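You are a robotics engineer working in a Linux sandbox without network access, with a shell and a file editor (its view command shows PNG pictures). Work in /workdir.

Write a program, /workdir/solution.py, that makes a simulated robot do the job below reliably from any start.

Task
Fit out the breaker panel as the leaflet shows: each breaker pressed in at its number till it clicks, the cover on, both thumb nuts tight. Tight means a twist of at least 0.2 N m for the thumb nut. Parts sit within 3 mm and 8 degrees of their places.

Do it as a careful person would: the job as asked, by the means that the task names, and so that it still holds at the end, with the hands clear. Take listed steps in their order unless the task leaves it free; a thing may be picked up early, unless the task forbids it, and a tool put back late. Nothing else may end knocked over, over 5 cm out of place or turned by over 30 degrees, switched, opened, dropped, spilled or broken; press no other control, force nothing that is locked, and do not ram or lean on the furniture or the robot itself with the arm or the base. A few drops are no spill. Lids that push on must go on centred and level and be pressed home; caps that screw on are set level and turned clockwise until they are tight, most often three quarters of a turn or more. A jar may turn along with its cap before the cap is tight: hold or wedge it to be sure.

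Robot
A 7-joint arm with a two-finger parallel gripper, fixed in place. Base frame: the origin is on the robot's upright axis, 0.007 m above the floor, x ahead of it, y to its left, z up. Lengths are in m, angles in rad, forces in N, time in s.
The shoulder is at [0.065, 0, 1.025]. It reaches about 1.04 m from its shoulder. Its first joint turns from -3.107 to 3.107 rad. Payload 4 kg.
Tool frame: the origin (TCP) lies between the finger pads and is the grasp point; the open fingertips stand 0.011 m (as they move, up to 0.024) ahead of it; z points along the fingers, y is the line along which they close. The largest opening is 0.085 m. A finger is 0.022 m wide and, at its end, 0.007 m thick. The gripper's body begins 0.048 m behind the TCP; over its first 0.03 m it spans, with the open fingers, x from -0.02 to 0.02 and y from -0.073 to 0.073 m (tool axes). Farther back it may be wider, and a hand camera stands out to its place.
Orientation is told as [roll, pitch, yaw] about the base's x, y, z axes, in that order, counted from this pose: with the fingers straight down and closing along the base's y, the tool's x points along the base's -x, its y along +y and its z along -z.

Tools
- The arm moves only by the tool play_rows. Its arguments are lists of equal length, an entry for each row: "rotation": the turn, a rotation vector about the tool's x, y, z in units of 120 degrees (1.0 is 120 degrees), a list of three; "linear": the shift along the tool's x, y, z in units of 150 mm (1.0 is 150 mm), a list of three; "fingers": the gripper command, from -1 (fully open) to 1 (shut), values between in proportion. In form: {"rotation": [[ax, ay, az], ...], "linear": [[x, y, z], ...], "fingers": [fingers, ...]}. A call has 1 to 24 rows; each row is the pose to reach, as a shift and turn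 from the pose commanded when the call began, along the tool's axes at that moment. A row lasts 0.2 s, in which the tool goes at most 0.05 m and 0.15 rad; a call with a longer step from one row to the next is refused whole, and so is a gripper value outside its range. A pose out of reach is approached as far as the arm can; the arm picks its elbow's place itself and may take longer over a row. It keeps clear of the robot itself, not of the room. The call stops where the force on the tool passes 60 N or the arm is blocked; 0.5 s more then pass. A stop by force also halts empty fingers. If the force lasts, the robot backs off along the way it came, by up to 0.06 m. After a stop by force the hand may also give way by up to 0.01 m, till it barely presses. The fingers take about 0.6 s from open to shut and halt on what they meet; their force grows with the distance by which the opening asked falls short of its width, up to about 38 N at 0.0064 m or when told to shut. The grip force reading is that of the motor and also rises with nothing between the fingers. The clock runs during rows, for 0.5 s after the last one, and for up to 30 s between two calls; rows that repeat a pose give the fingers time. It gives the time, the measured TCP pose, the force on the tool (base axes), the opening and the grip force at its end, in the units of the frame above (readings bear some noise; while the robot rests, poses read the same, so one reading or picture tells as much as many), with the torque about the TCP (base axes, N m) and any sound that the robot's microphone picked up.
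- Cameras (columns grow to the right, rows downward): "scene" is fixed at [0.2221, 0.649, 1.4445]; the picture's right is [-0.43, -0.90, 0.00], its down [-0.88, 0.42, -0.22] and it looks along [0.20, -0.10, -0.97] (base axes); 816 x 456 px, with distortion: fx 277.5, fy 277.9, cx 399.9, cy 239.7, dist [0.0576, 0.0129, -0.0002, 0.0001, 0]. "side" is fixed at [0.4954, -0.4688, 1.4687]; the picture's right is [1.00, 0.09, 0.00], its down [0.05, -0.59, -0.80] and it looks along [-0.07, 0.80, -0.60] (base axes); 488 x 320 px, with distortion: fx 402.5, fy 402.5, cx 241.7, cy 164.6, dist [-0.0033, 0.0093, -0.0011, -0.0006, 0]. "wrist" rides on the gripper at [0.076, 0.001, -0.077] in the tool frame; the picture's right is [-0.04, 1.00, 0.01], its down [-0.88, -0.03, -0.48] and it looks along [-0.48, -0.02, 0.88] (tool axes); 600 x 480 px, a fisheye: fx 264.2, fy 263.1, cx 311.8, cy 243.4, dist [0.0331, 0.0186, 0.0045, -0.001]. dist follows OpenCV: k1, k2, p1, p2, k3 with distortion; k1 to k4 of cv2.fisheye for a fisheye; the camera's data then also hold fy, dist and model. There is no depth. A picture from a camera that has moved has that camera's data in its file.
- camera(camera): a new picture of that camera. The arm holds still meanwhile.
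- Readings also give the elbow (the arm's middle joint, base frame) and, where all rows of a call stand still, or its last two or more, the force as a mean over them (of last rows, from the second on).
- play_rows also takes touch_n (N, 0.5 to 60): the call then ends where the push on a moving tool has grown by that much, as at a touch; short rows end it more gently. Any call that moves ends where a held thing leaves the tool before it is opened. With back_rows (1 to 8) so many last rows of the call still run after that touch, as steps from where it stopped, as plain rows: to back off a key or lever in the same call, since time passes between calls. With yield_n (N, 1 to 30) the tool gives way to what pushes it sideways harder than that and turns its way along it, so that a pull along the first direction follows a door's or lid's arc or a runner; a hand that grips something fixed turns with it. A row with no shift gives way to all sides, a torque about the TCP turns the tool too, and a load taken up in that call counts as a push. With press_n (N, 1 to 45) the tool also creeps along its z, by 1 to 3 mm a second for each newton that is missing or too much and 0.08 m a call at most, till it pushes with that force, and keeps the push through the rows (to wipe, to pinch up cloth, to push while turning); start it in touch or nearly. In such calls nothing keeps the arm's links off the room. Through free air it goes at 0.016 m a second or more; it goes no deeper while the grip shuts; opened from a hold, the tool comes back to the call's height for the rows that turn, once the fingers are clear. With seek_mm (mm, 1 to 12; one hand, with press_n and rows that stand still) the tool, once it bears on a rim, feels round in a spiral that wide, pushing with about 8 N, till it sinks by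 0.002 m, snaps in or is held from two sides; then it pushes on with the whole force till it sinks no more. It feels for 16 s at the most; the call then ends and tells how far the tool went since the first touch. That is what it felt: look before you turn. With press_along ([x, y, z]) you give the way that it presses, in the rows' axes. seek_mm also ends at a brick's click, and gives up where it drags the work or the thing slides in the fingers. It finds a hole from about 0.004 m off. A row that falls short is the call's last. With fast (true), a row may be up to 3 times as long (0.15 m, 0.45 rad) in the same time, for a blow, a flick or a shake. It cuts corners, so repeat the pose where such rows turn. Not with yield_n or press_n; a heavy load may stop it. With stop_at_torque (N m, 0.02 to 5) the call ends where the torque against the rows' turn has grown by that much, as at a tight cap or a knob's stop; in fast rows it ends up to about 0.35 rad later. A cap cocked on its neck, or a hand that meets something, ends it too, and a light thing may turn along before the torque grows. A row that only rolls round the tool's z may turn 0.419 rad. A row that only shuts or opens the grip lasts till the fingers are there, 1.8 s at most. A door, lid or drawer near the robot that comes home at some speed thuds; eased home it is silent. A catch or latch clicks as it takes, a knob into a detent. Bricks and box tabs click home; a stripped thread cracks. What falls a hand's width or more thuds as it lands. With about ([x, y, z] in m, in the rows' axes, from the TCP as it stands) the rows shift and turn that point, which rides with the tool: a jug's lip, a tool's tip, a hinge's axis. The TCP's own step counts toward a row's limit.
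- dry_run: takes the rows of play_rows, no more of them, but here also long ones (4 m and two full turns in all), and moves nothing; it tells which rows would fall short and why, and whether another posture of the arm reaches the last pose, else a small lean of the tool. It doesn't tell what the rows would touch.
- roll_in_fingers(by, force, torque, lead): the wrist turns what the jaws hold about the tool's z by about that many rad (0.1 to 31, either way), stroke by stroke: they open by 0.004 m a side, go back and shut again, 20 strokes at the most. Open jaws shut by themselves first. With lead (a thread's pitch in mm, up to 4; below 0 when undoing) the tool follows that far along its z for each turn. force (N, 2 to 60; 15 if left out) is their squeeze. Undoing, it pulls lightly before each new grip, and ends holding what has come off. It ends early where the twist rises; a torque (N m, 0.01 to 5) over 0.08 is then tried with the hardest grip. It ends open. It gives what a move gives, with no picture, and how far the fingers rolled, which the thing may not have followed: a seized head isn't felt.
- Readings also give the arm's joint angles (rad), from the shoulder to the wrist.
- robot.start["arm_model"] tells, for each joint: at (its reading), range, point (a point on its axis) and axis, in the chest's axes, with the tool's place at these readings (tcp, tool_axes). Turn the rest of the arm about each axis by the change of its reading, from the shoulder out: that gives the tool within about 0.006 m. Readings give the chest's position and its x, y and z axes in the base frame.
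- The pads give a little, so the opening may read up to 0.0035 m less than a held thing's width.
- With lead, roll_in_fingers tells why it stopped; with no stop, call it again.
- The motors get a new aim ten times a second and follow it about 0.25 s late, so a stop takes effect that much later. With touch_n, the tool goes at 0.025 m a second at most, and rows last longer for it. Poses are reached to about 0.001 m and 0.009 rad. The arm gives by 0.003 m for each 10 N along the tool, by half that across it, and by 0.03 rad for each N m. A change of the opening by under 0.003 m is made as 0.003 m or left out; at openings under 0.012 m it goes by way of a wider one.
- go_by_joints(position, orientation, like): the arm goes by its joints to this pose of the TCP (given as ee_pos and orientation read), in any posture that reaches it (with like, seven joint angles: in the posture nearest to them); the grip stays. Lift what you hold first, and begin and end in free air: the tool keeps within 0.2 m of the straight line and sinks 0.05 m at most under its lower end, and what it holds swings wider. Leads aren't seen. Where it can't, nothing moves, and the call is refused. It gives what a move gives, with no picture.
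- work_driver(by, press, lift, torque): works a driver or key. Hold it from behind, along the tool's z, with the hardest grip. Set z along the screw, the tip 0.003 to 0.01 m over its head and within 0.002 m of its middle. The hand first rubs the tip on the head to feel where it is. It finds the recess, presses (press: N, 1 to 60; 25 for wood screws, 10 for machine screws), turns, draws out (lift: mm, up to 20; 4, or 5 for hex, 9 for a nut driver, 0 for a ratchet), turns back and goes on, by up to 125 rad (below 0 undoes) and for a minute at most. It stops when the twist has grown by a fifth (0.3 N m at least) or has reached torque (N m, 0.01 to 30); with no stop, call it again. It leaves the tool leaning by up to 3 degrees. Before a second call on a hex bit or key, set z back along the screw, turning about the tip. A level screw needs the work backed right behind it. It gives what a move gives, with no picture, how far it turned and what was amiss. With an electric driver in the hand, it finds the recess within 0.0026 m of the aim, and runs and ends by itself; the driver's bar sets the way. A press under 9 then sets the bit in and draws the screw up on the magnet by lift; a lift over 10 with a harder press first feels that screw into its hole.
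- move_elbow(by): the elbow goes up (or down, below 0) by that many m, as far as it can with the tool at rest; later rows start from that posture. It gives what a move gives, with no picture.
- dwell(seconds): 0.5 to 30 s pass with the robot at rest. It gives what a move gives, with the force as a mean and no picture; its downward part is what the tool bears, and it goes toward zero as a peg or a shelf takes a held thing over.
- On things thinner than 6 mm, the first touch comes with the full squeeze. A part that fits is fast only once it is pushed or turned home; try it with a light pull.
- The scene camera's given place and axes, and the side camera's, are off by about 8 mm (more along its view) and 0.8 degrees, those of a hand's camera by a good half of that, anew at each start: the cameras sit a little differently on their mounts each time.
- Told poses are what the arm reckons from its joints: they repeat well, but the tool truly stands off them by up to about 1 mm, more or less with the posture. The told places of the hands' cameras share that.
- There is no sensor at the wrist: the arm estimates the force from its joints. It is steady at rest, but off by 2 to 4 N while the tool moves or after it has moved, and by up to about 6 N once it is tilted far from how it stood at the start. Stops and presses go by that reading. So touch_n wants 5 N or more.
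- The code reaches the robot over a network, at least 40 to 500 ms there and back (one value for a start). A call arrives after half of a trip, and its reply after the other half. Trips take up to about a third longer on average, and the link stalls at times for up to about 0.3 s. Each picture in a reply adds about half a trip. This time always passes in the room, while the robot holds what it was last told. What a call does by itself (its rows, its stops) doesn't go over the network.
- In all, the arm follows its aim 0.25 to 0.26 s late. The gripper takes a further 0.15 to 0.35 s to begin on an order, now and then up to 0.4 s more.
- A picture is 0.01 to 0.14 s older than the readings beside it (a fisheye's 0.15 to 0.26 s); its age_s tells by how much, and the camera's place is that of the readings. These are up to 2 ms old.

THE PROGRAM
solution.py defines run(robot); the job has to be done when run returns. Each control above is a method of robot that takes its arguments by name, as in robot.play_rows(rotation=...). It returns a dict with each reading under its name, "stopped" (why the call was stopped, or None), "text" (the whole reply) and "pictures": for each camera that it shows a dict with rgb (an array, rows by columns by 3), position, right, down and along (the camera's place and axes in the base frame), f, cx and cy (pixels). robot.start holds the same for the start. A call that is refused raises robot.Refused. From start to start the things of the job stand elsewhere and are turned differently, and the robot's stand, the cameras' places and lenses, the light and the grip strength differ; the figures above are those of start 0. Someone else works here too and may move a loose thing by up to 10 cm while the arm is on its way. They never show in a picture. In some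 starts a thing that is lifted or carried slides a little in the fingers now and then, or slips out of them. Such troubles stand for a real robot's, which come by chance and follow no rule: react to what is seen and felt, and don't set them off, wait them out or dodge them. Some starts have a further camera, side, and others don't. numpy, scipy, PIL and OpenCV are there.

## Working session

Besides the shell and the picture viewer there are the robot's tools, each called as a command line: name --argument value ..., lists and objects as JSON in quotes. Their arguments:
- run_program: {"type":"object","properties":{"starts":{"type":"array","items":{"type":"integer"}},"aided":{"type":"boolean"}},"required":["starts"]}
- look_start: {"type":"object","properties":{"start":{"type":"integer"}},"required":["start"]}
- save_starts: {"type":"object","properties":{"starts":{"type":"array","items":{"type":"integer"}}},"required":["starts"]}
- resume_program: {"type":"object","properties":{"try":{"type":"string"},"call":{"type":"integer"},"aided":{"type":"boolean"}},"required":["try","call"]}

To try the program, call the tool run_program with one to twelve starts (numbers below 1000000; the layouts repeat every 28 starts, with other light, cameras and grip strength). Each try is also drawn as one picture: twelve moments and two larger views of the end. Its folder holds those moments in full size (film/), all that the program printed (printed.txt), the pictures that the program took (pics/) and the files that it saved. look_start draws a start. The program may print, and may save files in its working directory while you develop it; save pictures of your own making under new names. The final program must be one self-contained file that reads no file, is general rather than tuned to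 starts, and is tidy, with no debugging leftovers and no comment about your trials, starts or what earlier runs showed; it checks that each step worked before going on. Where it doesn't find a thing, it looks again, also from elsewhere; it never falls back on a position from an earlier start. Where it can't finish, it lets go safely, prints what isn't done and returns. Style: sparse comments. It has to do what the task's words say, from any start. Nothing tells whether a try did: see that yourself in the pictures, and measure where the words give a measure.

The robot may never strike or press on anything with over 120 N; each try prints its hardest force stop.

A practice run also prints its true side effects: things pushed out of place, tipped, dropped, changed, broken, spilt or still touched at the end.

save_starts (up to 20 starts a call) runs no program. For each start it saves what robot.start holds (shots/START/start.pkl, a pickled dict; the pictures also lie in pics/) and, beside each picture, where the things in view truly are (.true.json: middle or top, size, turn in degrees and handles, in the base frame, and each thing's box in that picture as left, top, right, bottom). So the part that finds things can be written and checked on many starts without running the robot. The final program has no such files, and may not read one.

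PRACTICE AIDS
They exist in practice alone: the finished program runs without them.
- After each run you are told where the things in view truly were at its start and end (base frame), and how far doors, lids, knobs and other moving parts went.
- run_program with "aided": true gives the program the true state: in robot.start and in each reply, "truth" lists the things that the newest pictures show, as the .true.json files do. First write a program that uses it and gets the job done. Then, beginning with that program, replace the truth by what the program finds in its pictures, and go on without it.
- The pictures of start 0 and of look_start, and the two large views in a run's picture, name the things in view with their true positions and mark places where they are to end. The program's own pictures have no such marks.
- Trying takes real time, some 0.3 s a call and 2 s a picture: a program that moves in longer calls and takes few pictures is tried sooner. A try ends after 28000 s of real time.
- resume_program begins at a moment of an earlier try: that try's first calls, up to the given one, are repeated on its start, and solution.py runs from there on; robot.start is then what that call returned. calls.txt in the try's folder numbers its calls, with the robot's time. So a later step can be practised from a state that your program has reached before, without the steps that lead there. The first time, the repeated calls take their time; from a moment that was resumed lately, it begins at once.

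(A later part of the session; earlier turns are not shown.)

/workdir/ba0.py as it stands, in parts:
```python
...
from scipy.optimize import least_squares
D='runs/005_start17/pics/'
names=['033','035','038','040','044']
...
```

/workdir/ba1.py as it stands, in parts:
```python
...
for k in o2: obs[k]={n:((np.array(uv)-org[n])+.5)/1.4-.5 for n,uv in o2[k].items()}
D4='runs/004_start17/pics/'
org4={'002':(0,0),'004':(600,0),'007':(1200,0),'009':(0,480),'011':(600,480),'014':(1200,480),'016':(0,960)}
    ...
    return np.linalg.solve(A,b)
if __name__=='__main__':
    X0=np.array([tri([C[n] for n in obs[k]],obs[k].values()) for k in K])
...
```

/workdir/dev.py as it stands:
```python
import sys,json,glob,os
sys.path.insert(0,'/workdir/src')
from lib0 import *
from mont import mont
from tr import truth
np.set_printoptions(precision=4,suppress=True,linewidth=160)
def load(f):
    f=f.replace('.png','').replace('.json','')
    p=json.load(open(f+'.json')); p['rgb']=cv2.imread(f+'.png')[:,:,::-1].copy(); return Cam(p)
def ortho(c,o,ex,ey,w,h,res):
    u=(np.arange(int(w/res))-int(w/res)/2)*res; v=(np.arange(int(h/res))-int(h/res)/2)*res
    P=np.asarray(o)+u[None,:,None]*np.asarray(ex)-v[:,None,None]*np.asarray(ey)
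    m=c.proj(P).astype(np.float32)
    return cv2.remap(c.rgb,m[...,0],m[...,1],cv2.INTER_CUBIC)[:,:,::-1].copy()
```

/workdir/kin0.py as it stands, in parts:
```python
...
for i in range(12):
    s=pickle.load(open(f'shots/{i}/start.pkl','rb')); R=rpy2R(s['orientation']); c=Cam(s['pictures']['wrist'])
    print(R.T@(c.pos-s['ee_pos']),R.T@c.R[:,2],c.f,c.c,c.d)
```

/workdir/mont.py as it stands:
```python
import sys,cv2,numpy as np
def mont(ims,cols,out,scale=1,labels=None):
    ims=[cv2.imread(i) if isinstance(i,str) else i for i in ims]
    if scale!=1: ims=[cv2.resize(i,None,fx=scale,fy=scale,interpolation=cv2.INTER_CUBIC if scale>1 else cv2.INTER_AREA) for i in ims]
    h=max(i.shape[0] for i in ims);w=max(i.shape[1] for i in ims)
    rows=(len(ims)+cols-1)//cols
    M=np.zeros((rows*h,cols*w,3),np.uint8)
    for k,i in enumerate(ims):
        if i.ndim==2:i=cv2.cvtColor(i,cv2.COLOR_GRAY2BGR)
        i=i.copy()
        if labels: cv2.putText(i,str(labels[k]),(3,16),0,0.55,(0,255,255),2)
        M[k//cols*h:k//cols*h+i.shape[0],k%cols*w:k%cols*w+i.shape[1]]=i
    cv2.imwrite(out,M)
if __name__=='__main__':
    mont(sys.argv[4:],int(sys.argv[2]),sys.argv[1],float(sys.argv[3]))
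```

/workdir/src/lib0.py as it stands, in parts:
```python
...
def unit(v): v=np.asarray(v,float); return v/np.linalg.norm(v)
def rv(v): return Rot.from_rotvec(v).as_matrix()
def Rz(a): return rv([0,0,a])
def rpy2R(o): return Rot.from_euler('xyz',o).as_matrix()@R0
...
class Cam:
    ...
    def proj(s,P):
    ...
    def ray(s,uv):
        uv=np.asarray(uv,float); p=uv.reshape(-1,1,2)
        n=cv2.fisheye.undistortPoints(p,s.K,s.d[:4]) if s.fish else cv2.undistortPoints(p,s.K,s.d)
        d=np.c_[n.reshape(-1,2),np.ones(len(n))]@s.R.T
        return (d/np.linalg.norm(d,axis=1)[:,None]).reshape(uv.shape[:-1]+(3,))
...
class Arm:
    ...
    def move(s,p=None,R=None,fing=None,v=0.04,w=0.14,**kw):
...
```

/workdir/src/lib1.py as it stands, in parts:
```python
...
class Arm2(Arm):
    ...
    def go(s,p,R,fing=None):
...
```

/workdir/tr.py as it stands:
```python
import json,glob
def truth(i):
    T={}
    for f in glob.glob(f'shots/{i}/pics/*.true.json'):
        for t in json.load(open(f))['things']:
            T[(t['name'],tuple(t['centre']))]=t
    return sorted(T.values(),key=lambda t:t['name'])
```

View /workdir/v/a.png

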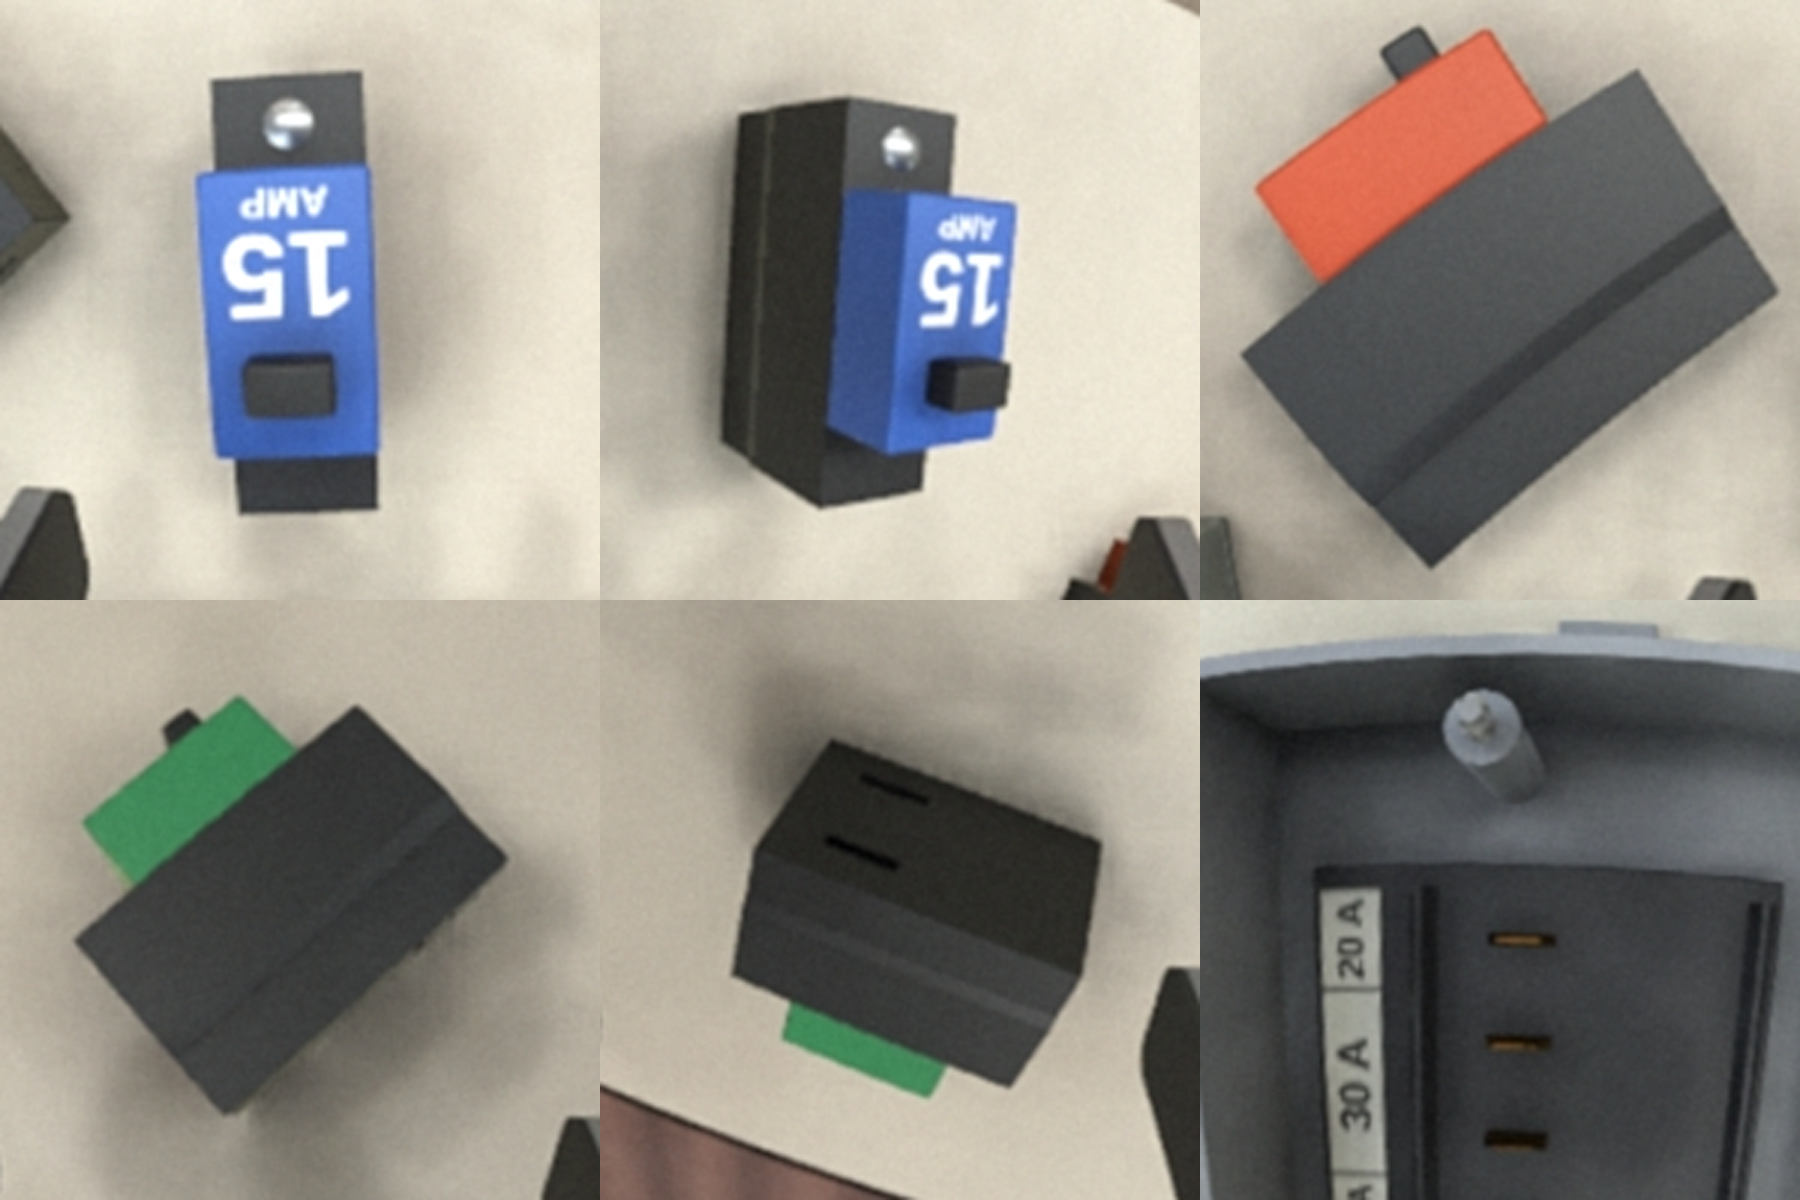

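View /workdir/v/b.png

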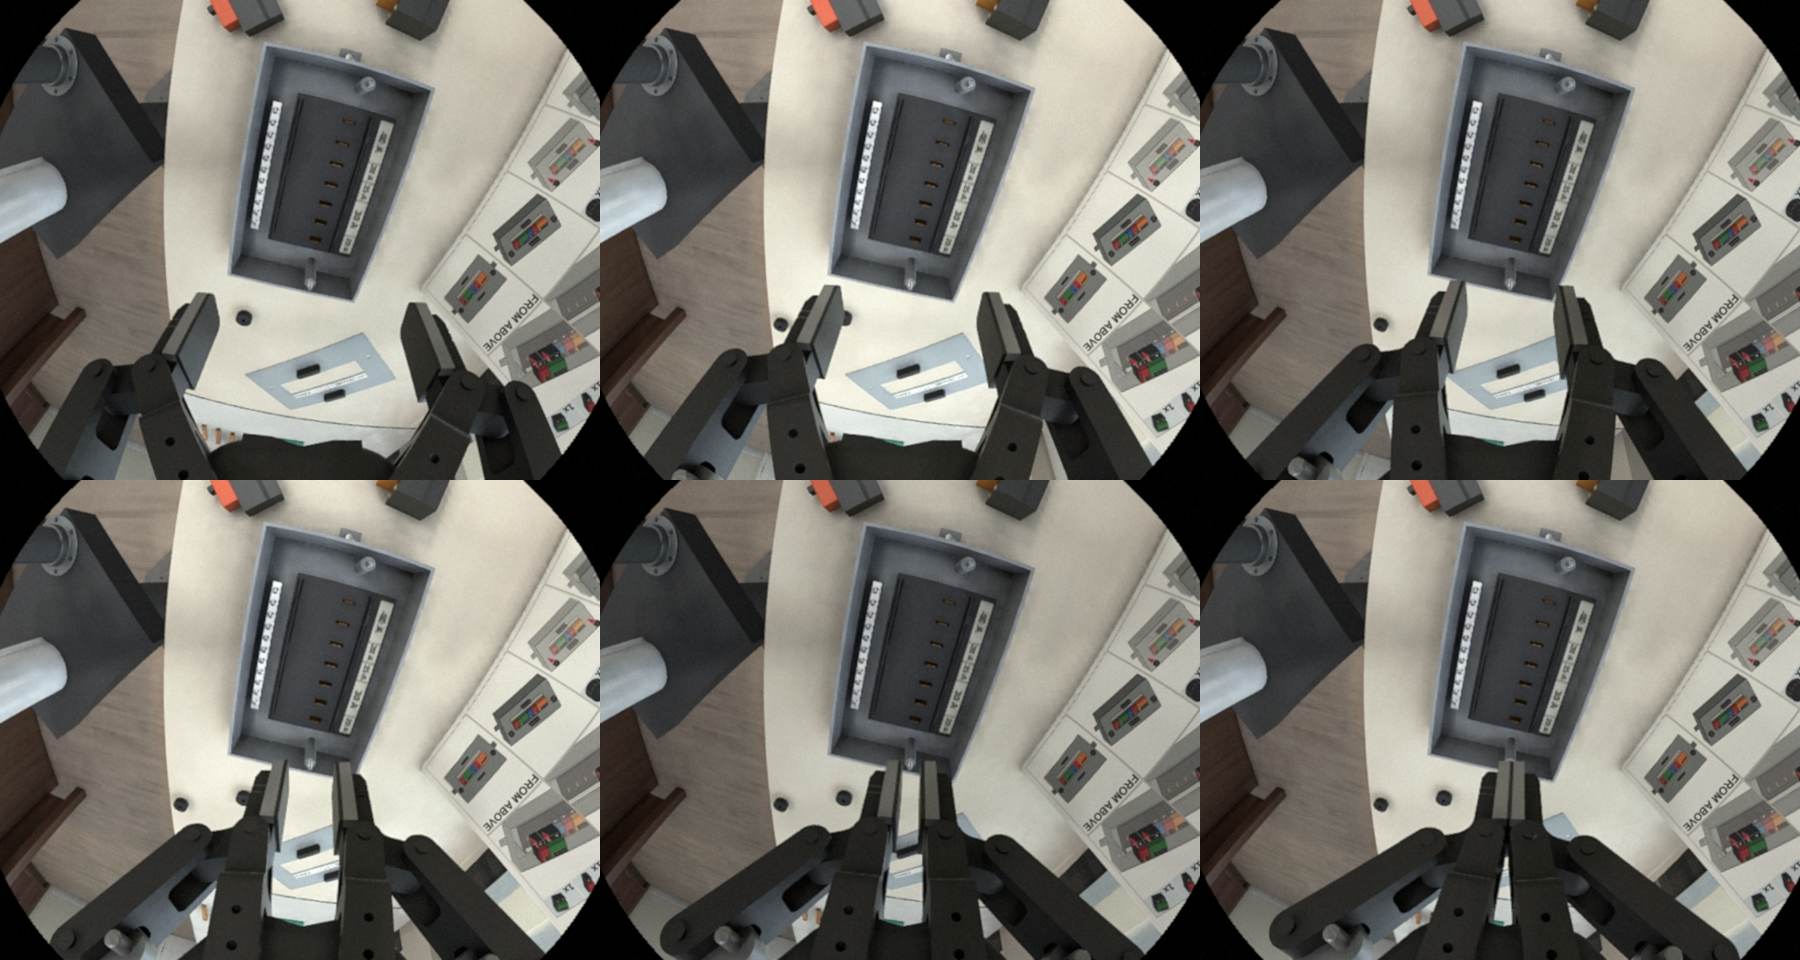

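```bash
cd /workdir && python3 -c "
from dev import *
rows=[]
for i in range(28):
    T={t['name']:t for t in truth(i)}
    if len(T)<6: continue
    try: rows.append(T['panel cover']['size']+T['forty amp breaker']['size']+T['twenty amp breaker']['size'][:1]+T['thumb nut']['size'][1:])
    except KeyError: pass
A=np.array(rows)*1e3; s=(A[:,0]+A[:,1])/(274+174); print((A/s[:,None]).mean(0), s.min(), s.max(), s[17])
print((278+177)/448)
"
cat > src/vis0.py <<'E'
class Prism:
    """Convex outline (counter-clockwise, mm) drawn up from z0 to z1."""
    def __init__(s, outline, z0, z1, paint, edges=True):
        v=np.asarray(outline,float)*1e-3; z0*=1e-3; z1*=1e-3
        e=np.roll(v,-1,0)-v; n=np.c_[e[:,1],-e[:,0]]/np.linalg.norm(e,axis=1)[:,None]
        s.N=np.r_[np.c_[n,np.zeros(len(n))],[Z,-Z]]; s.d=np.r_[(n*v).sum(1),z1,-z0]
        s.paint=paint
        lo,hi=np.c_[v,np.full(len(v),z0)],np.c_[v,np.full(len(v),z1)]
        s.corners=np.r_[lo,hi]
        a,b=[hi],[np.roll(hi,-1,0)]
        if z1-z0>.003: a+=[lo,lo]; b+=[np.roll(lo,-1,0),hi]
        s.a,s.b=np.concatenate(a),np.concatenate(b)
        if not edges: s.a=s.b=np.zeros((0,3))
def box(x0,x1,y0,y1,z0,z1,paint,edges=True): return Prism([(x0,y0),(x1,y0),(x1,y1),(x0,y1)],z0,z1,paint,edges)
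def disc(x,y,r,z0,z1,paint,n=12):
    a=np.arange(n)*2*np.pi/n; r=r/np.cos(np.pi/n)
    return Prism(np.c_[x+r*np.cos(a),y+r*np.sin(a)],z0,z1,paint)
def cast(things,o,D):
    best=np.full(len(D),9.); paint=np.zeros(len(D),int)
    for parts,p,R,s in things:
        ol=(o-p)@R/s; Dl=D@R/s
        for q in parts:
            den=Dl@q.N.T; den[np.abs(den)<1e-12]=1e-12; t=(q.d-q.N@ol)/den
            t0=np.where(den<0,t,0).max(1); t1=np.where(den>0,t,9).min(1)
            m=(t0<t1)&(t0<best); best[m]=t0[m]; paint[m]=q.paint
    return best,paint
E
cat > fit0.py <<'E'
from dev import *
exec(open('src/vis0.py').read())
from scipy.optimize import least_squares
import copy
TABLE,DARK,WALL,RIM,WHITE,PLATE,UNK,RED,BLUE,GREEN,ORANGE,BRASS=range(12)
COL=np.array([[220,215,200],[50,50,52],[90,93,100],[150,155,165],[225,225,220],[160,172,182],[0,0,0],[215,75,55],[55,90,190],[55,145,85],[215,130,40],[130,95,45]],float)
def panel(g):
    X,Y,H,t=g['X'],g['Y'],g['H'],g['t']; P=[box(-X,X,-Y,Y,0,3,WALL)]
    for b in [(-X,X,-Y,-Y+t),(-X,X,Y-t,Y),(-X,-X+t,-Y,Y),(X-t,X,-Y,Y)]:
        P+=[box(*b,0,H-.05,WALL,False),box(*b,H-.05,H,RIM)]
    P+=[box(-g['bx'],g['bx'],g['by0'],g['by1'],g['bz']-2.9,g['bz'],DARK),box(-g['lx'],g['lx'],g['ly0'],g['ly1'],g['bz'],g['bz']+.1,WHITE),
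        box(-g['nx'],g['nx'],g['ny0'],g['ny1'],g['nz']-.1,g['nz'],WHITE),box(-g['nx'],g['nx'],g['ny0'],g['ny1'],3,g['nz']-.1,WALL,False)]
    for x in (-g['sx'],g['sx']): P+=[disc(x,g['sy'],g['pr'],3,H-.1,UNK),disc(x,g['sy'],g['pr'],H-.1,H,RIM),disc(x,g['sy'],2.5,H,H+12,UNK)]
    return P
def cover(g):
    X,Y=g['cX'],g['cY']; t=2
    P=[box(-X,X,-Y,g['wy0'],0,t,PLATE),box(-X,X,g['wy1'],Y,0,t,PLATE),box(-X,-g['wx'],g['wy0'],g['wy1'],0,t,PLATE),box(g['wx'],X,g['wy0'],g['wy1'],0,t,PLATE),
       box(-g['clx'],g['clx'],g['cly0'],g['cly1'],t,t+.1,WHITE)]
    for y in (g['hy0'],g['hy1']): P.append(box(-g['hx'],g['hx'],y-g['hw'],y+g['hw'],t,g['hz'],DARK))
    for x in (-g['ox'],g['ox']): P.append(disc(x,g['oy'],g['or'],t,t+.1,TABLE))
    return P
def breaker(g,n,col):
    w=g['w%d'%n]; L=g['L']
    return [box(-w,w,-L,L,0,g['h1'],DARK),box(-w+g['ci'],w-g['ci'],g['c0'],g['c1'],g['h1'],g['h2'],col),box(-w+g['ti'],w-g['ti'],g['t0'],g['t1'],g['h2'],g['h3'],DARK)]
def pads(g,op=85.1,k=''):
    z=g['pz'+k]; y=op/2+g['pdy'+k]
    return [box(-11,g['px'],y,y+g['pt'],z-37,z,DARK),box(-11,g['px'],-y-g['pt'],-y,z-37,z,DARK),box(-16,16,y+g['pt'],y+45,-80,z-8,UNK,False),box(-16,16,-y-45,-y-g['pt'],-80,z-8,UNK,False),box(-20,20,-80,80,-80,z-42,UNK,False)]
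G=dict(X=134,Y=84,H=56,t=3,bx=95,by0=-45,by1=70,bz=8,lx=89,ly0=52,ly1=68,nx=79,ny0=-69,ny1=-60,nz=17,sx=117,sy=20,pr=7,
 cX=137,cY=87,wy0=-22.5,wy1=22.5,wx=90,clx=89,cly0=-42,cly1=-26,hy0=-60,hy1=50,hx=24,hw=5,hz=20,ox=117,oy=20,
 w1=12.3,w2=25,L=37,h1=44,h2=62,h3=70,ci=0,c0=-21,c1=21,ti=6,t0=6,t1=14,px=11,pz=11,pt=7,pdy=0)
G['or']=4
def samples(parts,n=None):
    a=np.concatenate([q.a for q in parts]); b=np.concatenate([q.b for q in parts])
    if n is None: n=np.maximum(1,(np.linalg.norm(b-a,axis=1)/.004).astype(int))
    i=np.repeat(np.arange(len(a)),n); u=np.concatenate([(np.arange(k)+.5)/k for k in n])
    T=(b-a)/np.linalg.norm(b-a,axis=1)[:,None]
    return a[i]+(b-a)[i]*u[:,None],T[i],n
def match(c,thing,n,others,r):
    parts,p,R,s=thing; P,T,_=samples(parts,n); P=P*s@R.T+p; T=T@R.T
    uv=c.proj(P); t=c.proj(P+1e-4*T)-uv; t/=np.linalg.norm(t,axis=1)[:,None]+1e-12; nn=np.c_[-t[:,1],t[:,0]]
    d=np.linalg.norm(P-c.pos,axis=1); all_=[thing]+others
    ok=(cast(all_,c.pos,(P-c.pos)/d[:,None])[0]>d-4e-4)&(np.abs(uv-[300,240])<[294-r,234-r]).all(1)&(np.linalg.norm(uv-[300,240],axis=1)<300)
    A=cast(all_,c.pos,c.ray(uv-1.5*nn))[1]; B=cast(all_,c.pos,c.ray(uv+1.5*nn))[1]
    ok&=(A!=B)&(A!=UNK)&(B!=UNK); i=np.nonzero(ok)[0]
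    if not len(i): return i,uv[i],nn[i]
    uv,nn,t=uv[i],nn[i],t[i]; w=COL[B[i]]-COL[A[i]]; w/=np.linalg.norm(w,axis=1)[:,None]
    k=np.arange(-r-1,r+1.01,.5); im=c.rgb.astype(np.float32); prof=0
    for j in (-1.5,-.5,.5,1.5):
        m=(uv[:,None]+k[None,:,None]*nn[:,None]+j*t[:,None]).astype(np.float32)
        prof=prof+(cv2.remap(im,m[...,0],m[...,1],cv2.INTER_CUBIC)*w[:,None]).sum(2)/4
    gr=prof[:,4:]-prof[:,:-4]; k=k[2:-2]; j=np.argmax(gr*np.exp(-.5*(k/r)**2),1); j=np.clip(j,1,len(k)-2); ar=np.arange(len(j))
    j=np.clip(j+np.argmax([gr[ar,j-1],gr[ar,j],gr[ar,j+1]],0)-1,1,len(k)-2)
    g0,g1,g2=gr[ar,j-1],gr[ar,j],gr[ar,j+1]; good=(g1>14)&(g1>=g0)&(g1>=g2)
    off=k[j]+.25*(g0-g2)/np.minimum(g0-2*g1+g2,-1e-6)
    return i[good],(uv+off[:,None]*nn)[good],nn[good]
D='runs/005_start17/pics/';D4='runs/004_start17/pics/'
st=pickle.load(open('shots/17/start.pkl','rb')); c0=Cam(st['pictures']['wrist']); Rt=rpy2R(st['orientation']); camp=Rt.T@(c0.pos-st['ee_pos']); camR=Rt.T@c0.R
def lie(side): return rv([0,side*np.pi/2,0])
V=[(D+n,['P']) for n in ['002','005','007','010','012','016','018','030']]+[(D4+n,['P']) for n in ['002','004','007','009','011','014']]+[(D+n,['C']) for n in ['033','035','038','040','044','046']]
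V+=[(D+n,['b15','b20','b40']) for n in ['059','061','063','066','068','076','078']]+[(D4+n,['b15','b20']) for n in ['019','021','023','026']]
cams=[load(n+'_wrist') for n,_ in V]
x=dict(G); x.update(s=1.0156,z=744.3,Px=300.6,Py=401.5,Pa=-755.7,Cx=672,Cy=209,Ca=1606,b15x=15,b15y=520,b15a=-750,b20x=75,b20y=432,b20a=0,b40x=157,b40y=594,b40a=0,df=0,dfy=0,dcx=0,dcy=0,dk=0)
for k,v in zip(range(6),np.load('h17.npy')): x['e%d'%k]=v*1e3
for i in range(len(V)):
    for k in range(6): x['v%d_%d'%(i,k)]=0
SIDE={'b20':-1,'b40':-1}; x['b20a']=np.radians(84)*1e3; x['b40a']=np.radians(39)*1e3
def cam(x,i):
    c=copy.copy(cams[i]); R=c.R@camR.T; p=c.pos-R@camp
    v=np.array([x['v%d_%d'%(i,k)] for k in range(6)])*1e-3; h=np.array([x['e%d'%k] for k in range(6)])*1e-3
    p=p+v[:3]; R=rv(v[3:])@R; c.pos=p+R@(camp+camR@h[:3]); c.R=R@camR@rv(h[3:])
    c.f=c.f+x['df']+[0,x['dfy']]; c.c=c.c+[x['dcx'],x['dcy']]; c.d=c.d+[x['dk']*1e-3,0,0,0]; c.K=np.array([[c.f[0],0,c.c[0]],[0,c.f[1],c.c[1]],[0,0,1]])
    return c,p,R
def things(x):
    s=x['s']; T={}
    for k,parts in dict(P=panel(x),C=cover(x),b15=breaker(x,1,BLUE),b20=breaker(x,1,RED),b40=breaker(x,2,ORANGE)).items():
        p=np.array([x[k+'x'],x[k+'y'],x['z']])*1e-3; R=Rz(x[k+'a']*1e-3)
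        if k in SIDE: R=R@lie(SIDE[k]); p=p+Z*s*1e-3*x['w1' if k=='b20' else 'w2']-R[:,2]*.035*s
        T[k]=(parts,p,R,s)
    return T
def solve(x,free,r):
    T=things(x); pd=pads(x); N={k:samples(T[k][0])[2] for k in T}; N['pad']=samples(pd)[2]; M=[]
    for i,(n,ks) in enumerate(V):
        c,p,R=cam(x,i); g=(pd,p,R,1)
        M.append({k:match(c,T[k],N[k],[g]+[T[j] for j in T if j!=k],r) for k in ks})
        if n[-3:] in ('033','046','035','076','021'): M[-1]['pad']=match(c,g,N['pad'],list(T.values()),r+2)
    def pts(x):
        T=things(x); W={k:samples(T[k][0],N[k])[0]*T[k][3]@T[k][2].T+T[k][1] for k in T}; W['pad']=samples(pads(x),N['pad'])[0]; return W
    def resv(x,i,W):
        c,p,R=cam(x,i)
        return np.concatenate([((c.proj(W[k][j]@R.T+p if k=='pad' else W[k][j])-uv)*nn).sum(1) for k,(j,uv,nn) in M[i].items()])
    for it in range(2):
        W=pts(x); r0=[resv(x,i,W) for i in range(len(V))]; off=np.cumsum([0]+[len(a) for a in r0]); J=np.zeros((off[-1],len(free)))
        for a,k in enumerate(free):
            y=dict(x); e=1e-4 if k=='s' else .01; y[k]+=e
            isv=k[0]=='v'; W2=W if isv else pts(y)
            for i in ([int(k[1:].split('_')[0])] if isv else range(len(V))): J[off[i]:off[i+1],a]=(resv(y,i,W2)-r0[i])/e
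        rr=np.concatenate(r0); pr=np.array([(1/.6**2 if int(k[-1])<3 else 1/1.5**2) if k[0]=='v' else 0 for k in free]); xv=np.array([x[k] for k in free]); d=np.zeros(len(free))
        for _ in range(5):
            w=1/(1+((rr+J@d)/(r/6))**2); d=-np.linalg.solve(J.T@(J*w[:,None])+np.diag(pr+.05),J.T@(w*rr)+pr*xv)
        for k,v in zip(free,d): x[k]+=v
    print(r,len(rr),np.median(np.abs(rr+J@d))*1.48)
    return M
if __name__=='__main__':
    pose=[k for k in x if k not in G and k[0]!='d' and k!='s']
    for r in (8,5): solve(x,pose+['s'],r)
    x['s']=1.0156
    geo=[k for k in G]
    for r in (5,3,3): M=solve(x,pose+geo,r)
    show=lambda: print({k:round(float(v),2) for k,v in x.items() if k[0]!='v'},np.array([[x['v%d_%d'%(i,k)] for k in range(6)] for i in range(len(V))]).std(0))
    show()
    for r in (3,3): M=solve(x,pose+geo+['df','dfy','dcx','dcy','dk'],r)
    show(); print(np.round([[x['v%d_%d'%(i,k)] for k in range(6)] for i in range(len(V))],1))
    pickle.dump(x,open('x17.pkl','wb'))
    ims=[]
    for i in (2,5,15,28):
        im=cv2.resize(cams[i].rgb[:,:,::-1],None,fx=1.6,fy=1.6,interpolation=cv2.INTER_CUBIC)
        for k,(j,uv,nn) in M[i].items():
            for u in uv: cv2.circle(im,tuple(np.round((u+.5)*1.6-.5).astype(int).tolist()),1,(0,0,255),-1)
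        ims.append(im)
    mont(ims,2,'v/a.png')
E
time python3 fit0.py
```

```text
[274.0255 173.9745  20.0662  49.9858  73.8912  69.9839  24.5808  26.946   16.0147] 0.9375 1.0580357142857142 1.015625
1.015625
8 15354 0.7456729252225422
5 14934 0.6091417309900233
5 14757 0.2864707266714099
3 14239 0.21291579065975405
3 14380 0.20751239795246396
{'X': 134.4, 'Y': 84.55, 'H': 56.34, 't': 3.9, 'bx': 94.48, 'by0': -45.77, 'by1': 70.15, 'bz': 10.06, 'lx': 88.94, 'ly0': 52.05, 'ly1': 67.67, 'nx': 79.53, 'ny0': -69.78, 'ny1': -59.72, 'nz': 18.07, 'sx': 116.62, 'sy': 20.01, 'pr': 7.03, 'cX': 136.56, 'cY': 86.75, 'wy0': -21.78, 'wy1': 21.81, 'wx': 88.88, 'clx': 88.42, 'cly0': -41.73, 'cly1': -26.73, 'hy0': -59.97, 'hy1': 47.72, 'hx': 24.22, 'hw': 5.35, 'hz': 19.89, 'ox': 116.0, 'oy': 19.74, 'w1': 11.95, 'w2': 24.42, 'L': 36.9, 'h1': 43.55, 'h2': 61.19, 'h3': 68.93, 'ci': -0.22, 'c0': -20.78, 'c1': 20.92, 'ti': 5.93, 't0': 5.35, 't1': 12.72, 'px': 8.25, 'pz': 11.12, 'pt': 8.22, 'pdy': 0.16, 'or': 3.27, 's': 1.02, 'z': 743.63, 'Px': 300.77, 'Py': 401.49, 'Pa': -751.92, 'Cx': 671.62, 'Cy': 208.49, 'Ca': 1620.18, 'b15x': 14.59, 'b15y': 519.45, 'b15a': -754.66, 'b20x': 74.85, 'b20y': 431.61, 'b20a': 1460.77, 'b40x': 157.12, 'b40y': 593.46, 'b40a': 690.22, 'df': 0.0, 'dfy': 0.0, 'dcx': 0.0, 'dcy': 0.0, 'dk': 0.0, 'e0': 3.7, 'e1': 0.76, 'e2': 1.44, 'e3': 1.43, 'e4': 2.44, 'e5': -6.29} [0.3514 0.3266 0.4157 0.5628 0.6008 1.1689]
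3 14349 0.20155054262721123
3 14391 0.20154243387059192
{'X': 134.58, 'Y': 84.69, 'H': 56.31, 't': 3.91, 'bx': 94.66, 'by0': -45.86, 'by1': 70.32, 'bz': 9.84, 'lx': 89.12, 'ly0': 52.17, 'ly1': 67.83, 'nx': 79.68, 'ny0': -69.93, 'ny1': -59.84, 'nz': 17.89, 'sx': 116.76, 'sy': 20.04, 'pr': 7.03, 'cX': 136.73, 'cY': 86.88, 'wy0': -21.79, 'wy1': 21.86, 'wx': 88.97, 'clx': 88.53, 'cly0': -41.76, 'cly1': -26.75, 'hy0': -60.01, 'hy1': 47.77, 'hx': 24.23, 'hw': 5.34, 'hz': 19.93, 'ox': 116.12, 'oy': 19.76, 'w1': 11.98, 'w2': 24.41, 'L': 36.92, 'h1': 43.58, 'h2': 61.23, 'h3': 69.0, 'ci': -0.19, 'c0': -20.81, 'c1': 20.92, 'ti': 5.96, 't0': 5.34, 't1': 12.71, 'px': 8.26, 'pz': 11.02, 'pt': 8.21, 'pdy': 0.12, 'or': 3.27, 's': 1.02, 'z': 743.67, 'Px': 300.81, 'Py': 401.52, 'Pa': -751.5, 'Cx': 671.68, 'Cy': 208.43, 'Ca': 1620.57, 'b15x': 14.59, 'b15y': 519.44, 'b15a': -753.48, 'b20x': 74.93, 'b20y': 431.62, 'b20a': 1461.7, 'b40x': 157.22, 'b40y': 593.61, 'b40a': 689.92, 'df': -0.45, 'dfy': -0.21, 'dcx': -1.5, 'dcy': -0.38, 'dk': -0.51, 'e0': 3.44, 'e1': 0.78, 'e2': 1.68, 'e3': 2.66, 'e4': -1.58, 'e5': -6.93} [0.3509 0.3363 0.4307 0.5894 0.5918 1.055 ]
[[ 0.3  0.   0.4  0.3 -1.2  0.8]
 [-0.5 -0.3 -0.4 -0.7 -0.2 -0.5]
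 [-0.3  0.   0.3 -0.3 -1.3 -0.7]
 [ 0.  -0.2  0.2  0.  -1.1  1.8]
 [-0.2  0.4 -0.2  0.1 -0.1  1.6]
 [ 0.1  0.3 -0.2 -0.6 -0.7 -1.5]
 [ 0.2  0.3  0.3 -0.3  0.1 -1.3]
 [-0.1  0.5  0.   0.8  0.1  1.4]
 [ 0.2  0.  -0.1 -0.1 -0.3  0. ]
 [ 0.3  0.2  1.1 -0.6 -0.3 -0.6]
 [ 0.1 -0.6 -0.4 -1.  -0.3 -0.7]
 [ 0.  -0.1 -0.   0.  -1.  -0.6]
 [-0.7 -0.4 -1.  -1.6 -1.3  2.6]
 [ 0.5 -0.2  0.  -0.3 -0.4 -1.9]
 [-0.9  0.7 -0.6  1.1  1.7  1.1]
 [ 0.5  0.1  0.6 -0.  -0.7 -0.9]
 [ 0.4 -0.4  0.4 -0.   0.5 -1. ]
 [ 0.1  0.2  0.2  0.2 -0.4  1. ]
 [-0.2 -0.1  0.5 -0.3 -0.6  0.7]
 [-0.  -0.6 -0.1 -0.8  0.2 -0.7]
 [ 0.3 -0.2 -0.1 -0.1 -0.5 -0.1]
 [-0.4  0.3 -0.1  0.1 -0.5 -0. ]
 [ 0.1  0.7  0.8  1.3 -0.3  0.3]
 [-0.1  0.   0.   0.5  0.1 -0.1]
 [-0.2 -0.2 -0.5 -0.7 -0.2 -1.5]
 [ 0.   0.1 -0.5 -0.7 -0.5  0.7]
 [ 0.5 -0.1 -0.1  0.5 -1.2  1.2]
 [ 0.5 -0.1  0.  -0.  -0.4 -0.2]
 [-0.3 -0.4 -0.  -0.3 -0.1 -0.2]
 [-0.2 -0.5 -0.7  0.4 -0.1  0.7]
 [-0.3  0.2  0.3 -0.4  0.  -0.4]]
real	0m11.738s
user	0m14.415s
sys	0m0.144s
```

View /workdir/v/a.png

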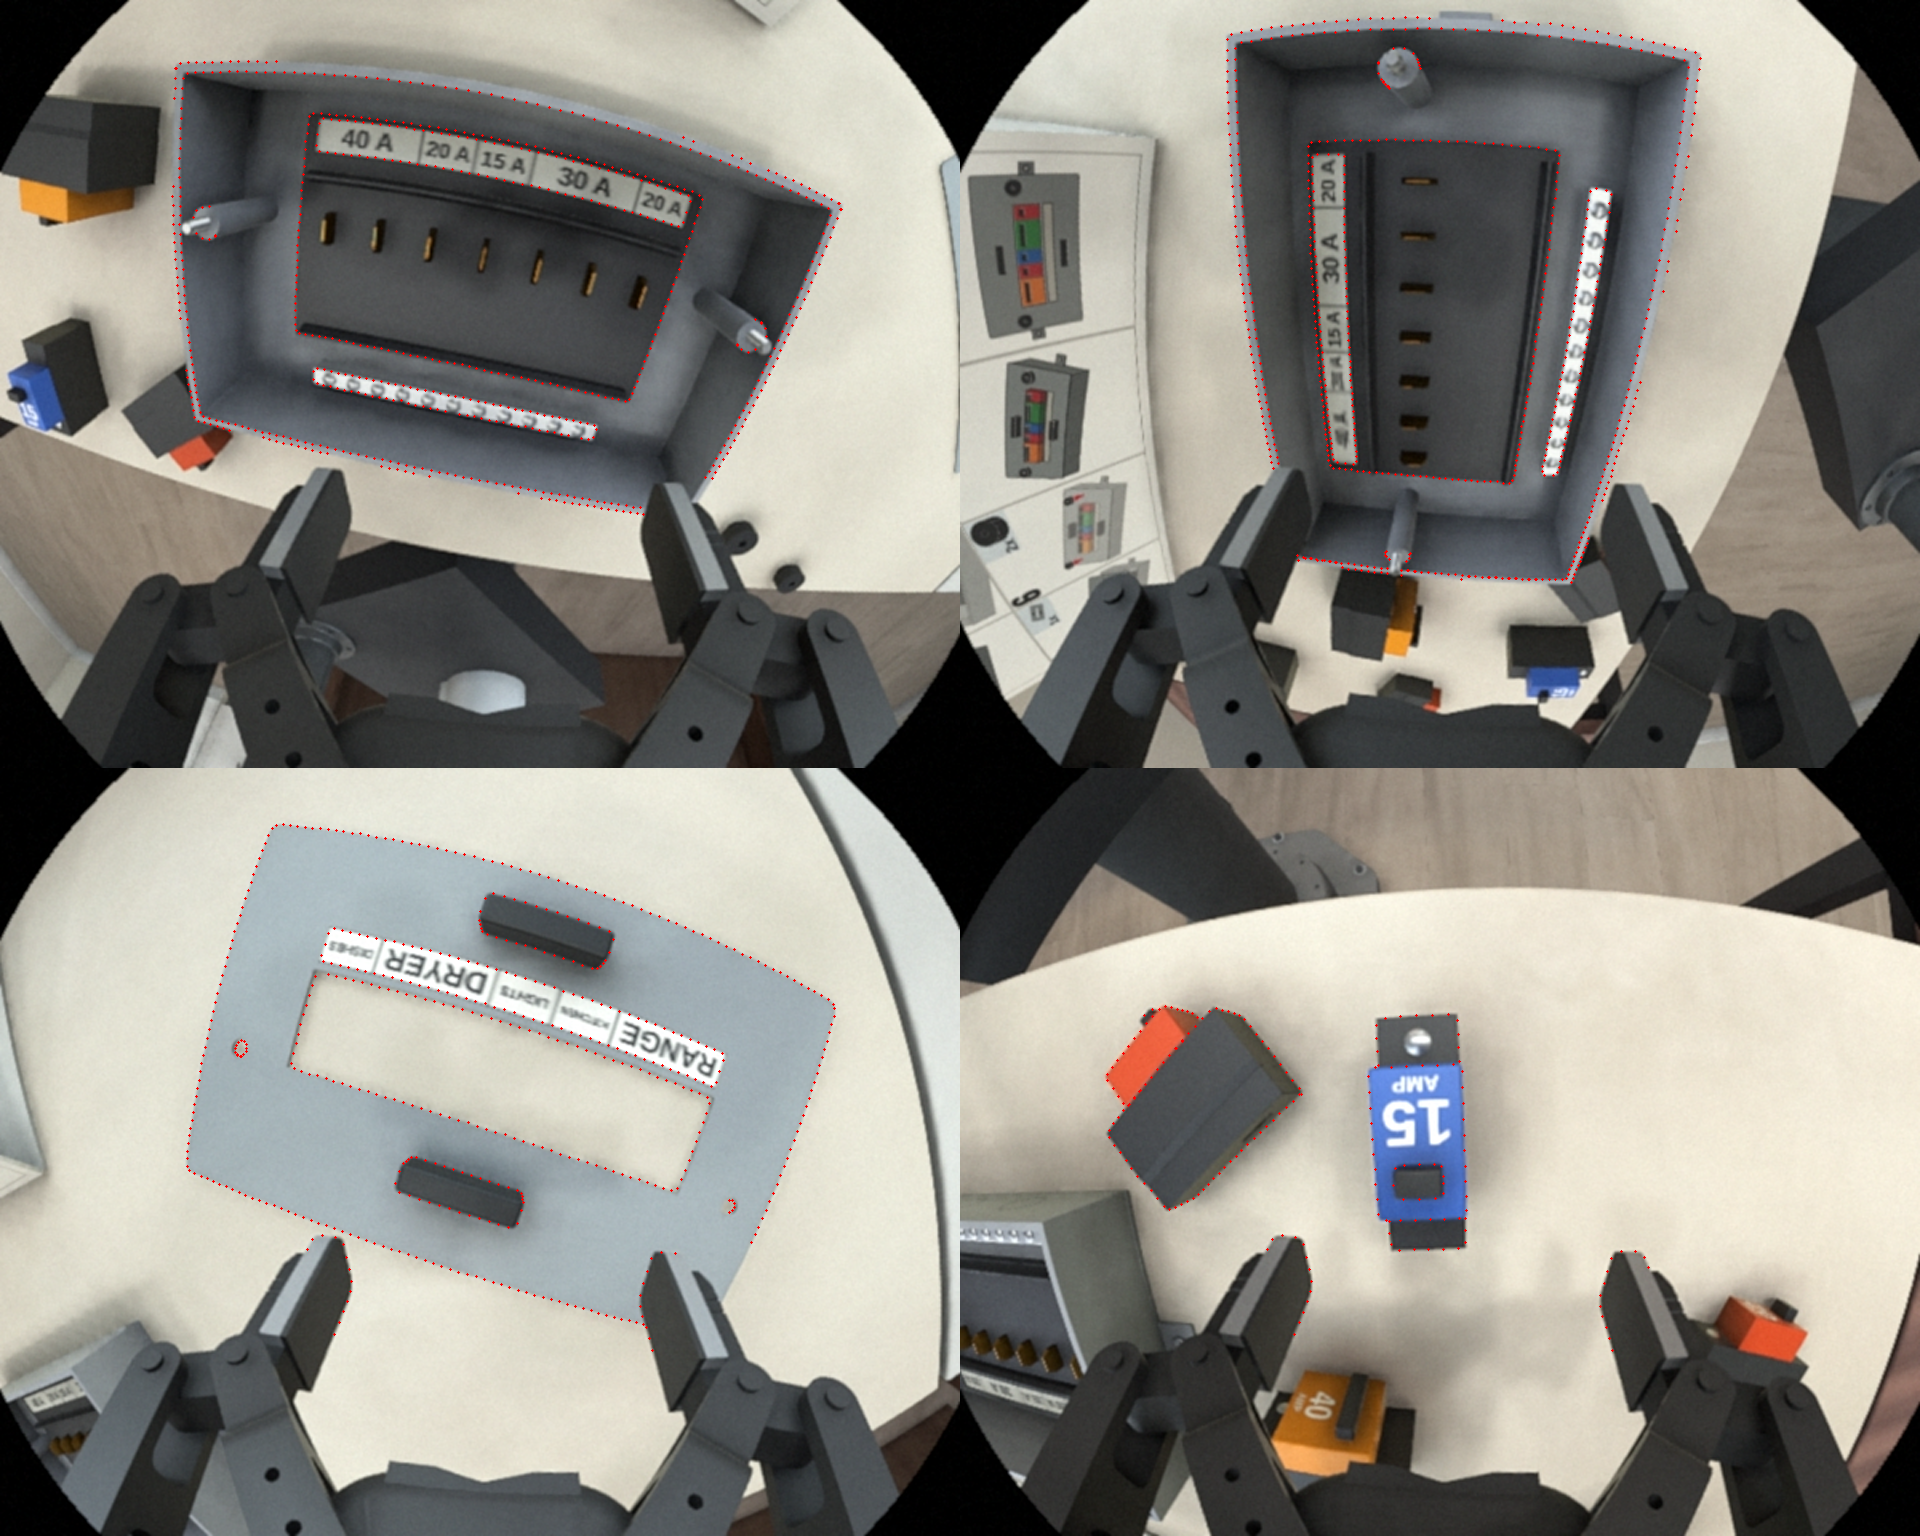

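```bash
cd /workdir && cat > src/e1.py <<'E'
def tip(w): return .011+np.sqrt(.0571**2-(.0376-(.085-w)/2)**2)-.043
def fg(w): return float(np.clip(1-2*w/.085,-1,1))
def run(robot):
    np.set_printoptions(suppress=True,linewidth=250)
    a=Arm2(robot); s=1.0156; zt=.744
    PP=np.array([.3008,.4015,zt]); PR=Rz(-.7517)
    def rep(t):
        a.rep(t); x={k:v for k,v in a.r.items() if k not in ('text','clock','ee_pos','orientation','contact_force','ft_torque','opening','gripper_force','joint angles','elbow','chest position','chest axes','pictures','truth',"joints allow a turn about the tool's z of") and v}
        if x: print('    ',x)
    def tr(n):
        r=robot.camera(camera='wrist'); print('    ',[list(t.values()) for t in r.get('truth',[]) if n in t['name']])
    def settle(p,R):
        a.cp,a.cR=a.p.copy(),a.R.copy(); a.move(p,R)
    w=.025*s
    R=Rz(.690)@rv([0,-np.pi/2,0]); p=np.array([.1571,.5935,zt+w])-R[:,2]*.035*s
    phi=np.radians(55); z=-(np.cos(phi)*Z+np.sin(phi)*R[:,2]); x=unit(Z-z*z[2]); Rg=np.array([x,np.cross(z,x),z]).T
    t=p+R[:,2]*(.044*s+.0015+.011*np.cos(phi)); t[2]=zt+.020; pg=t-z*tip(.042*s)
    a.go(pg+[0,0,.12],Rg,fg(.066)); rep('above'); a.move(pg-z*.04); rep('pre'); tr('forty'); a.move(pg,v=.015); rep('at'); tr('forty')
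    a.move(fing=1); rep('shut'); tr('forty')
    Rh=a.R.T@R; ph=a.R.T@(p-a.p)
    a.move(pg+[0,0,.07]); rep('lift'); tr('forty')
    for k in (1,):
        Ru=Rz(-.7517); pu=np.array([.14,.62,zt]); Rt=Ru@Rh.T; pt=pu-Rt@ph
    a.go(pt+[0,0,.04],Rt); rep('turned'); tr('forty')
    a.move(pt+[0,0,.005],v=.015); rep('low')
    for d in (.002,0,-.001):
        a.move(pt+[0,0,d],v=.002); rep('low')
    tr('forty')
    a.move(fing=fg(.066)); rep('open'); a.move(a.cp-a.cR[:,2]*.05); tr('forty')
    Rg=Ru@np.diag([1.,-1,-1]); pg=pu+Z*(.044*s+.001+tip(.042*s))
    a.go(pg+Z*.06,Rg); rep('above'); tr('forty')
    a.move(pg,v=.015); rep('at'); a.move(fing=1); rep('shut'); tr('forty')
    Rh=a.R.T@Ru; ph=a.R.T@(pu-a.p)
    a.move(pg+Z*.095); rep('lift'); tr('forty')
    seat=PP+PR@np.array([-.0635,0,.010])*s; Rt=PR@Rh.T; pt=seat-Rt@ph
    a.go(pt+Z*.085,Rt); rep('over'); tr('forty')
    a.move(pt+Z*.02,v=.02); settle(pt+Z*.02,Rt); rep('pre'); tr('forty')
    for d in np.arange(14,-14,-2):
        a.move(pt+Z*d*1e-3); rep(str(d))
        if a.F[2]>42: break
    tr('forty')
    a.move(pt); rep('relax'); a.move(fing=fg(.06)); a.move(pt+Z*.08); tr('forty')
E
cat src/lib0.py src/lib1.py src/e1.py > solution.py
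cat > pad0.py <<'E'
from fit0 import *
x=pickle.load(open('x17.pkl','rb'))
c,p,R=cam(x,15)
ims=[ortho(c,p+R@[0,y,0],R[:,0],R[:,2],.06,.07,.0001) for y in (.04255,-.04255)]
ims.append(ortho(c,p+R@[.011,.055,-.01],R[:,1],R[:,2],.06,.07,.0001))
for im in ims:
    for k in range(0,700,50): cv2.line(im,(0,k),(600,k),(0,0,255)); cv2.line(im,(k,0),(k,700),(0,0,255))
mont(ims,3,'v/a.png')
E
python3 pad0.py
```

```text
(no output)
```

run_program --starts '[17]' --aided true

```text
start 17: the program ran to its end; ended at 58 s after 50 calls; force stops 0; side effects: none; picture: runs/006_start17/film.png
truly, at the start (base frame, m): panel cover middle [0.672, 0.209, 0.755], turned 93.0 degrees; forty amp breaker middle [0.157, 0.594, 0.77], turned 39.0 degrees; twenty amp breaker middle [0.075, 0.432, 0.757], turned 84.0 degrees; fifteen amp breaker middle [0.015, 0.52, 0.78], turned -43.0 degrees; thirty amp breaker middle [0.132, 0.823, 0.77], turned -51.0 degrees; twenty amp breaker middle [-0.015, 0.721, 0.757], turned 24.0 degrees; thumb nut middle [0.375, 0.143, 0.753], turned 69.0 degrees; thumb nut middle [0.409, 0.053, 0.753], turned 26.0 degrees
truly, at the end (base frame, m): panel cover middle [0.672, 0.209, 0.755], turned 93.0 degrees; forty amp breaker middle [0.254, 0.445, 0.791], turned -43.0 degrees; twenty amp breaker middle [0.075, 0.432, 0.757], turned 84.0 degrees; fifteen amp breaker middle [0.015, 0.52, 0.78], turned -43.0 degrees; thirty amp breaker middle [0.132, 0.823, 0.77], turned -51.0 degrees; twenty amp breaker middle [-0.015, 0.721, 0.757], turned 24.0 degrees; thumb nut middle [0.375, 0.143, 0.753], turned 69.0 degrees; thumb nut middle [0.409, 0.053, 0.753], turned 26.0 degrees; leaflet middle [0.46, 0.684, 0.882], turned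 -58.0 degrees
5] op 0.0424 78.1 q [ 0.75  0.78 -0.68  1.65  0.58  0.92 -2.4 ] my [ 1.16  0.66  0.    1.67 -0.01  0.81 -1.9 ]
4 t 46.2 p [0.2537 0.4452 0.8273] err [0.1 0.3 0.3] [ 0. -0.  0.] F [1.0, -0.8, -0.2] T [0.24, 0.19, -0.12] op 0.0424 77.5 q [ 0.75  0.78 -0.67  1.66  0.58  0.92 -2.4 ] my [ 1.16  0.67  0.    1.67 -0.01  0.8  -1.9 ]
2 t 47.1 p [0.2538 0.4453 0.8253] err [0.2 0.4 0.3] [ 0. -0.  0.] F [-0.6, -1.5, -0.4] T [0.3, -0.08, -0.09] op 0.0424 78.2 q [ 0.75  0.78 -0.67  1.66  0.58  0.91 -2.4 ] my [ 1.16  0.67  0.    1.67 -0.01  0.8  -1.9 ]
0 t 48.1 p [0.2538 0.4455 0.8244] err [0.2 0.6 1.4] [ 0. -0.  0.] F [-0.9, -2.0, 3.6] T [0.28, -0.1, -0.06] op 0.0424 77.6 q [ 0.75  0.79 -0.67  1.66  0.59  0.91 -2.4 ] my [ 1.16  0.67  0.    1.67 -0.01  0.8  -1.9 ]
-2 t 49.0 p [0.2538 0.4455 0.8243] err [0.2 0.6 3.3] [ 0. -0.  0.] F [-1.0, -2.5, 7.0] T [0.26, -0.08, -0.07] op 0.0424 78.1 q [ 0.75  0.79 -0.67  1.66  0.59  0.91 -2.4 ] my [ 1.16  0.67  0.    1.67 -0.01  0.8  -1.9 ]
-4 t 49.9 p [0.2538 0.4455 0.8243] err [0.2 0.6 5.3] [ 2. -2. -0.] F [-0.6, -2.5, 10.5] T [0.24, -0.08, -0.07] op 0.0424 78.0 q [ 0.75  0.79 -0.67  1.66  0.59  0.91 -2.4 ] my [ 1.16  0.67  0.    1.68 -0.    0.79 -1.91]
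-6 t 50.8 p [0.254  0.4458 0.8242] err [0.4 0.9 7.2] [-1. -1.  0.] F [-1.7, -5.2, 14.7] T [0.3, -0.09, -0.06] op 0.0424 77.7 q [ 0.75  0.79 -0.67  1.66  0.58  0.91 -2.4 ] my [ 1.16  0.67  0.    1.67 -0.    0.8  -1.91]
-8 t 51.7 p [0.254  0.4458 0.8242] err [0.4 0.9 9.2] [ 0. -1. -0.] F [-1.4, -5.3, 17.9] T [0.25, -0.09, -0.06] op 0.0424 78.4 q [ 0.75  0.79 -0.66  1.66  0.59  0.91 -2.4 ] my [ 1.16  0.67  0.    1.67 -0.    0.8  -1.91]
-10 t 52.6 p [0.2539 0.4458 0.8242] err [ 0.3  0.9 11.2] [ 0. -1. -0.] F [-1.6, -6.1, 21.7] T [0.19, -0.07, -0.07] op 0.0424 78.3 q [ 0.76  0.79 -0.66  1.66  0.59  0.91 -2.4 ] my [ 1.16  0.67  0.    1.67 -0.    0.8  -1.91]
-12 t 53.5 p [0.2539 0.4459 0.8241] err [ 0.3  1.  13.1] [-1. -3. -0.] F [-1.8, -7.1, 25.5] T [0.14, -0.04, -0.09] op 0.0424 78.1 q [ 0.76  0.79 -0.66  1.66  0.58  0.91 -2.4 ] my [ 1.16  0.67  0.    1.67 -0.    0.8  -1.91]
     [['forty amp breaker', [0.254, 0.446, 0.791], [0.051, 0.075, 0.071], -43.0, 0, [0.756, 0.827]]]
relax t 54.7 p [0.2536 0.4451 0.8244] err [0.  0.2 1.4] [ 1. -1. -0.] F [0.6, -0.5, 2.4] T [0.25, 0.0, -0.06] op 0.0424 78.0 q [ 0.75  0.78 -0.66  1.66  0.58  0.9  -2.4 ] my [ 1.16  0.67  0.    1.68 -0.    0.79 -1.91]
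     [['forty amp breaker', [0.254, 0.445, 0.791], [0.051, 0.075, 0.071], -43.0, 0, [0.756, 0.827]]]
```

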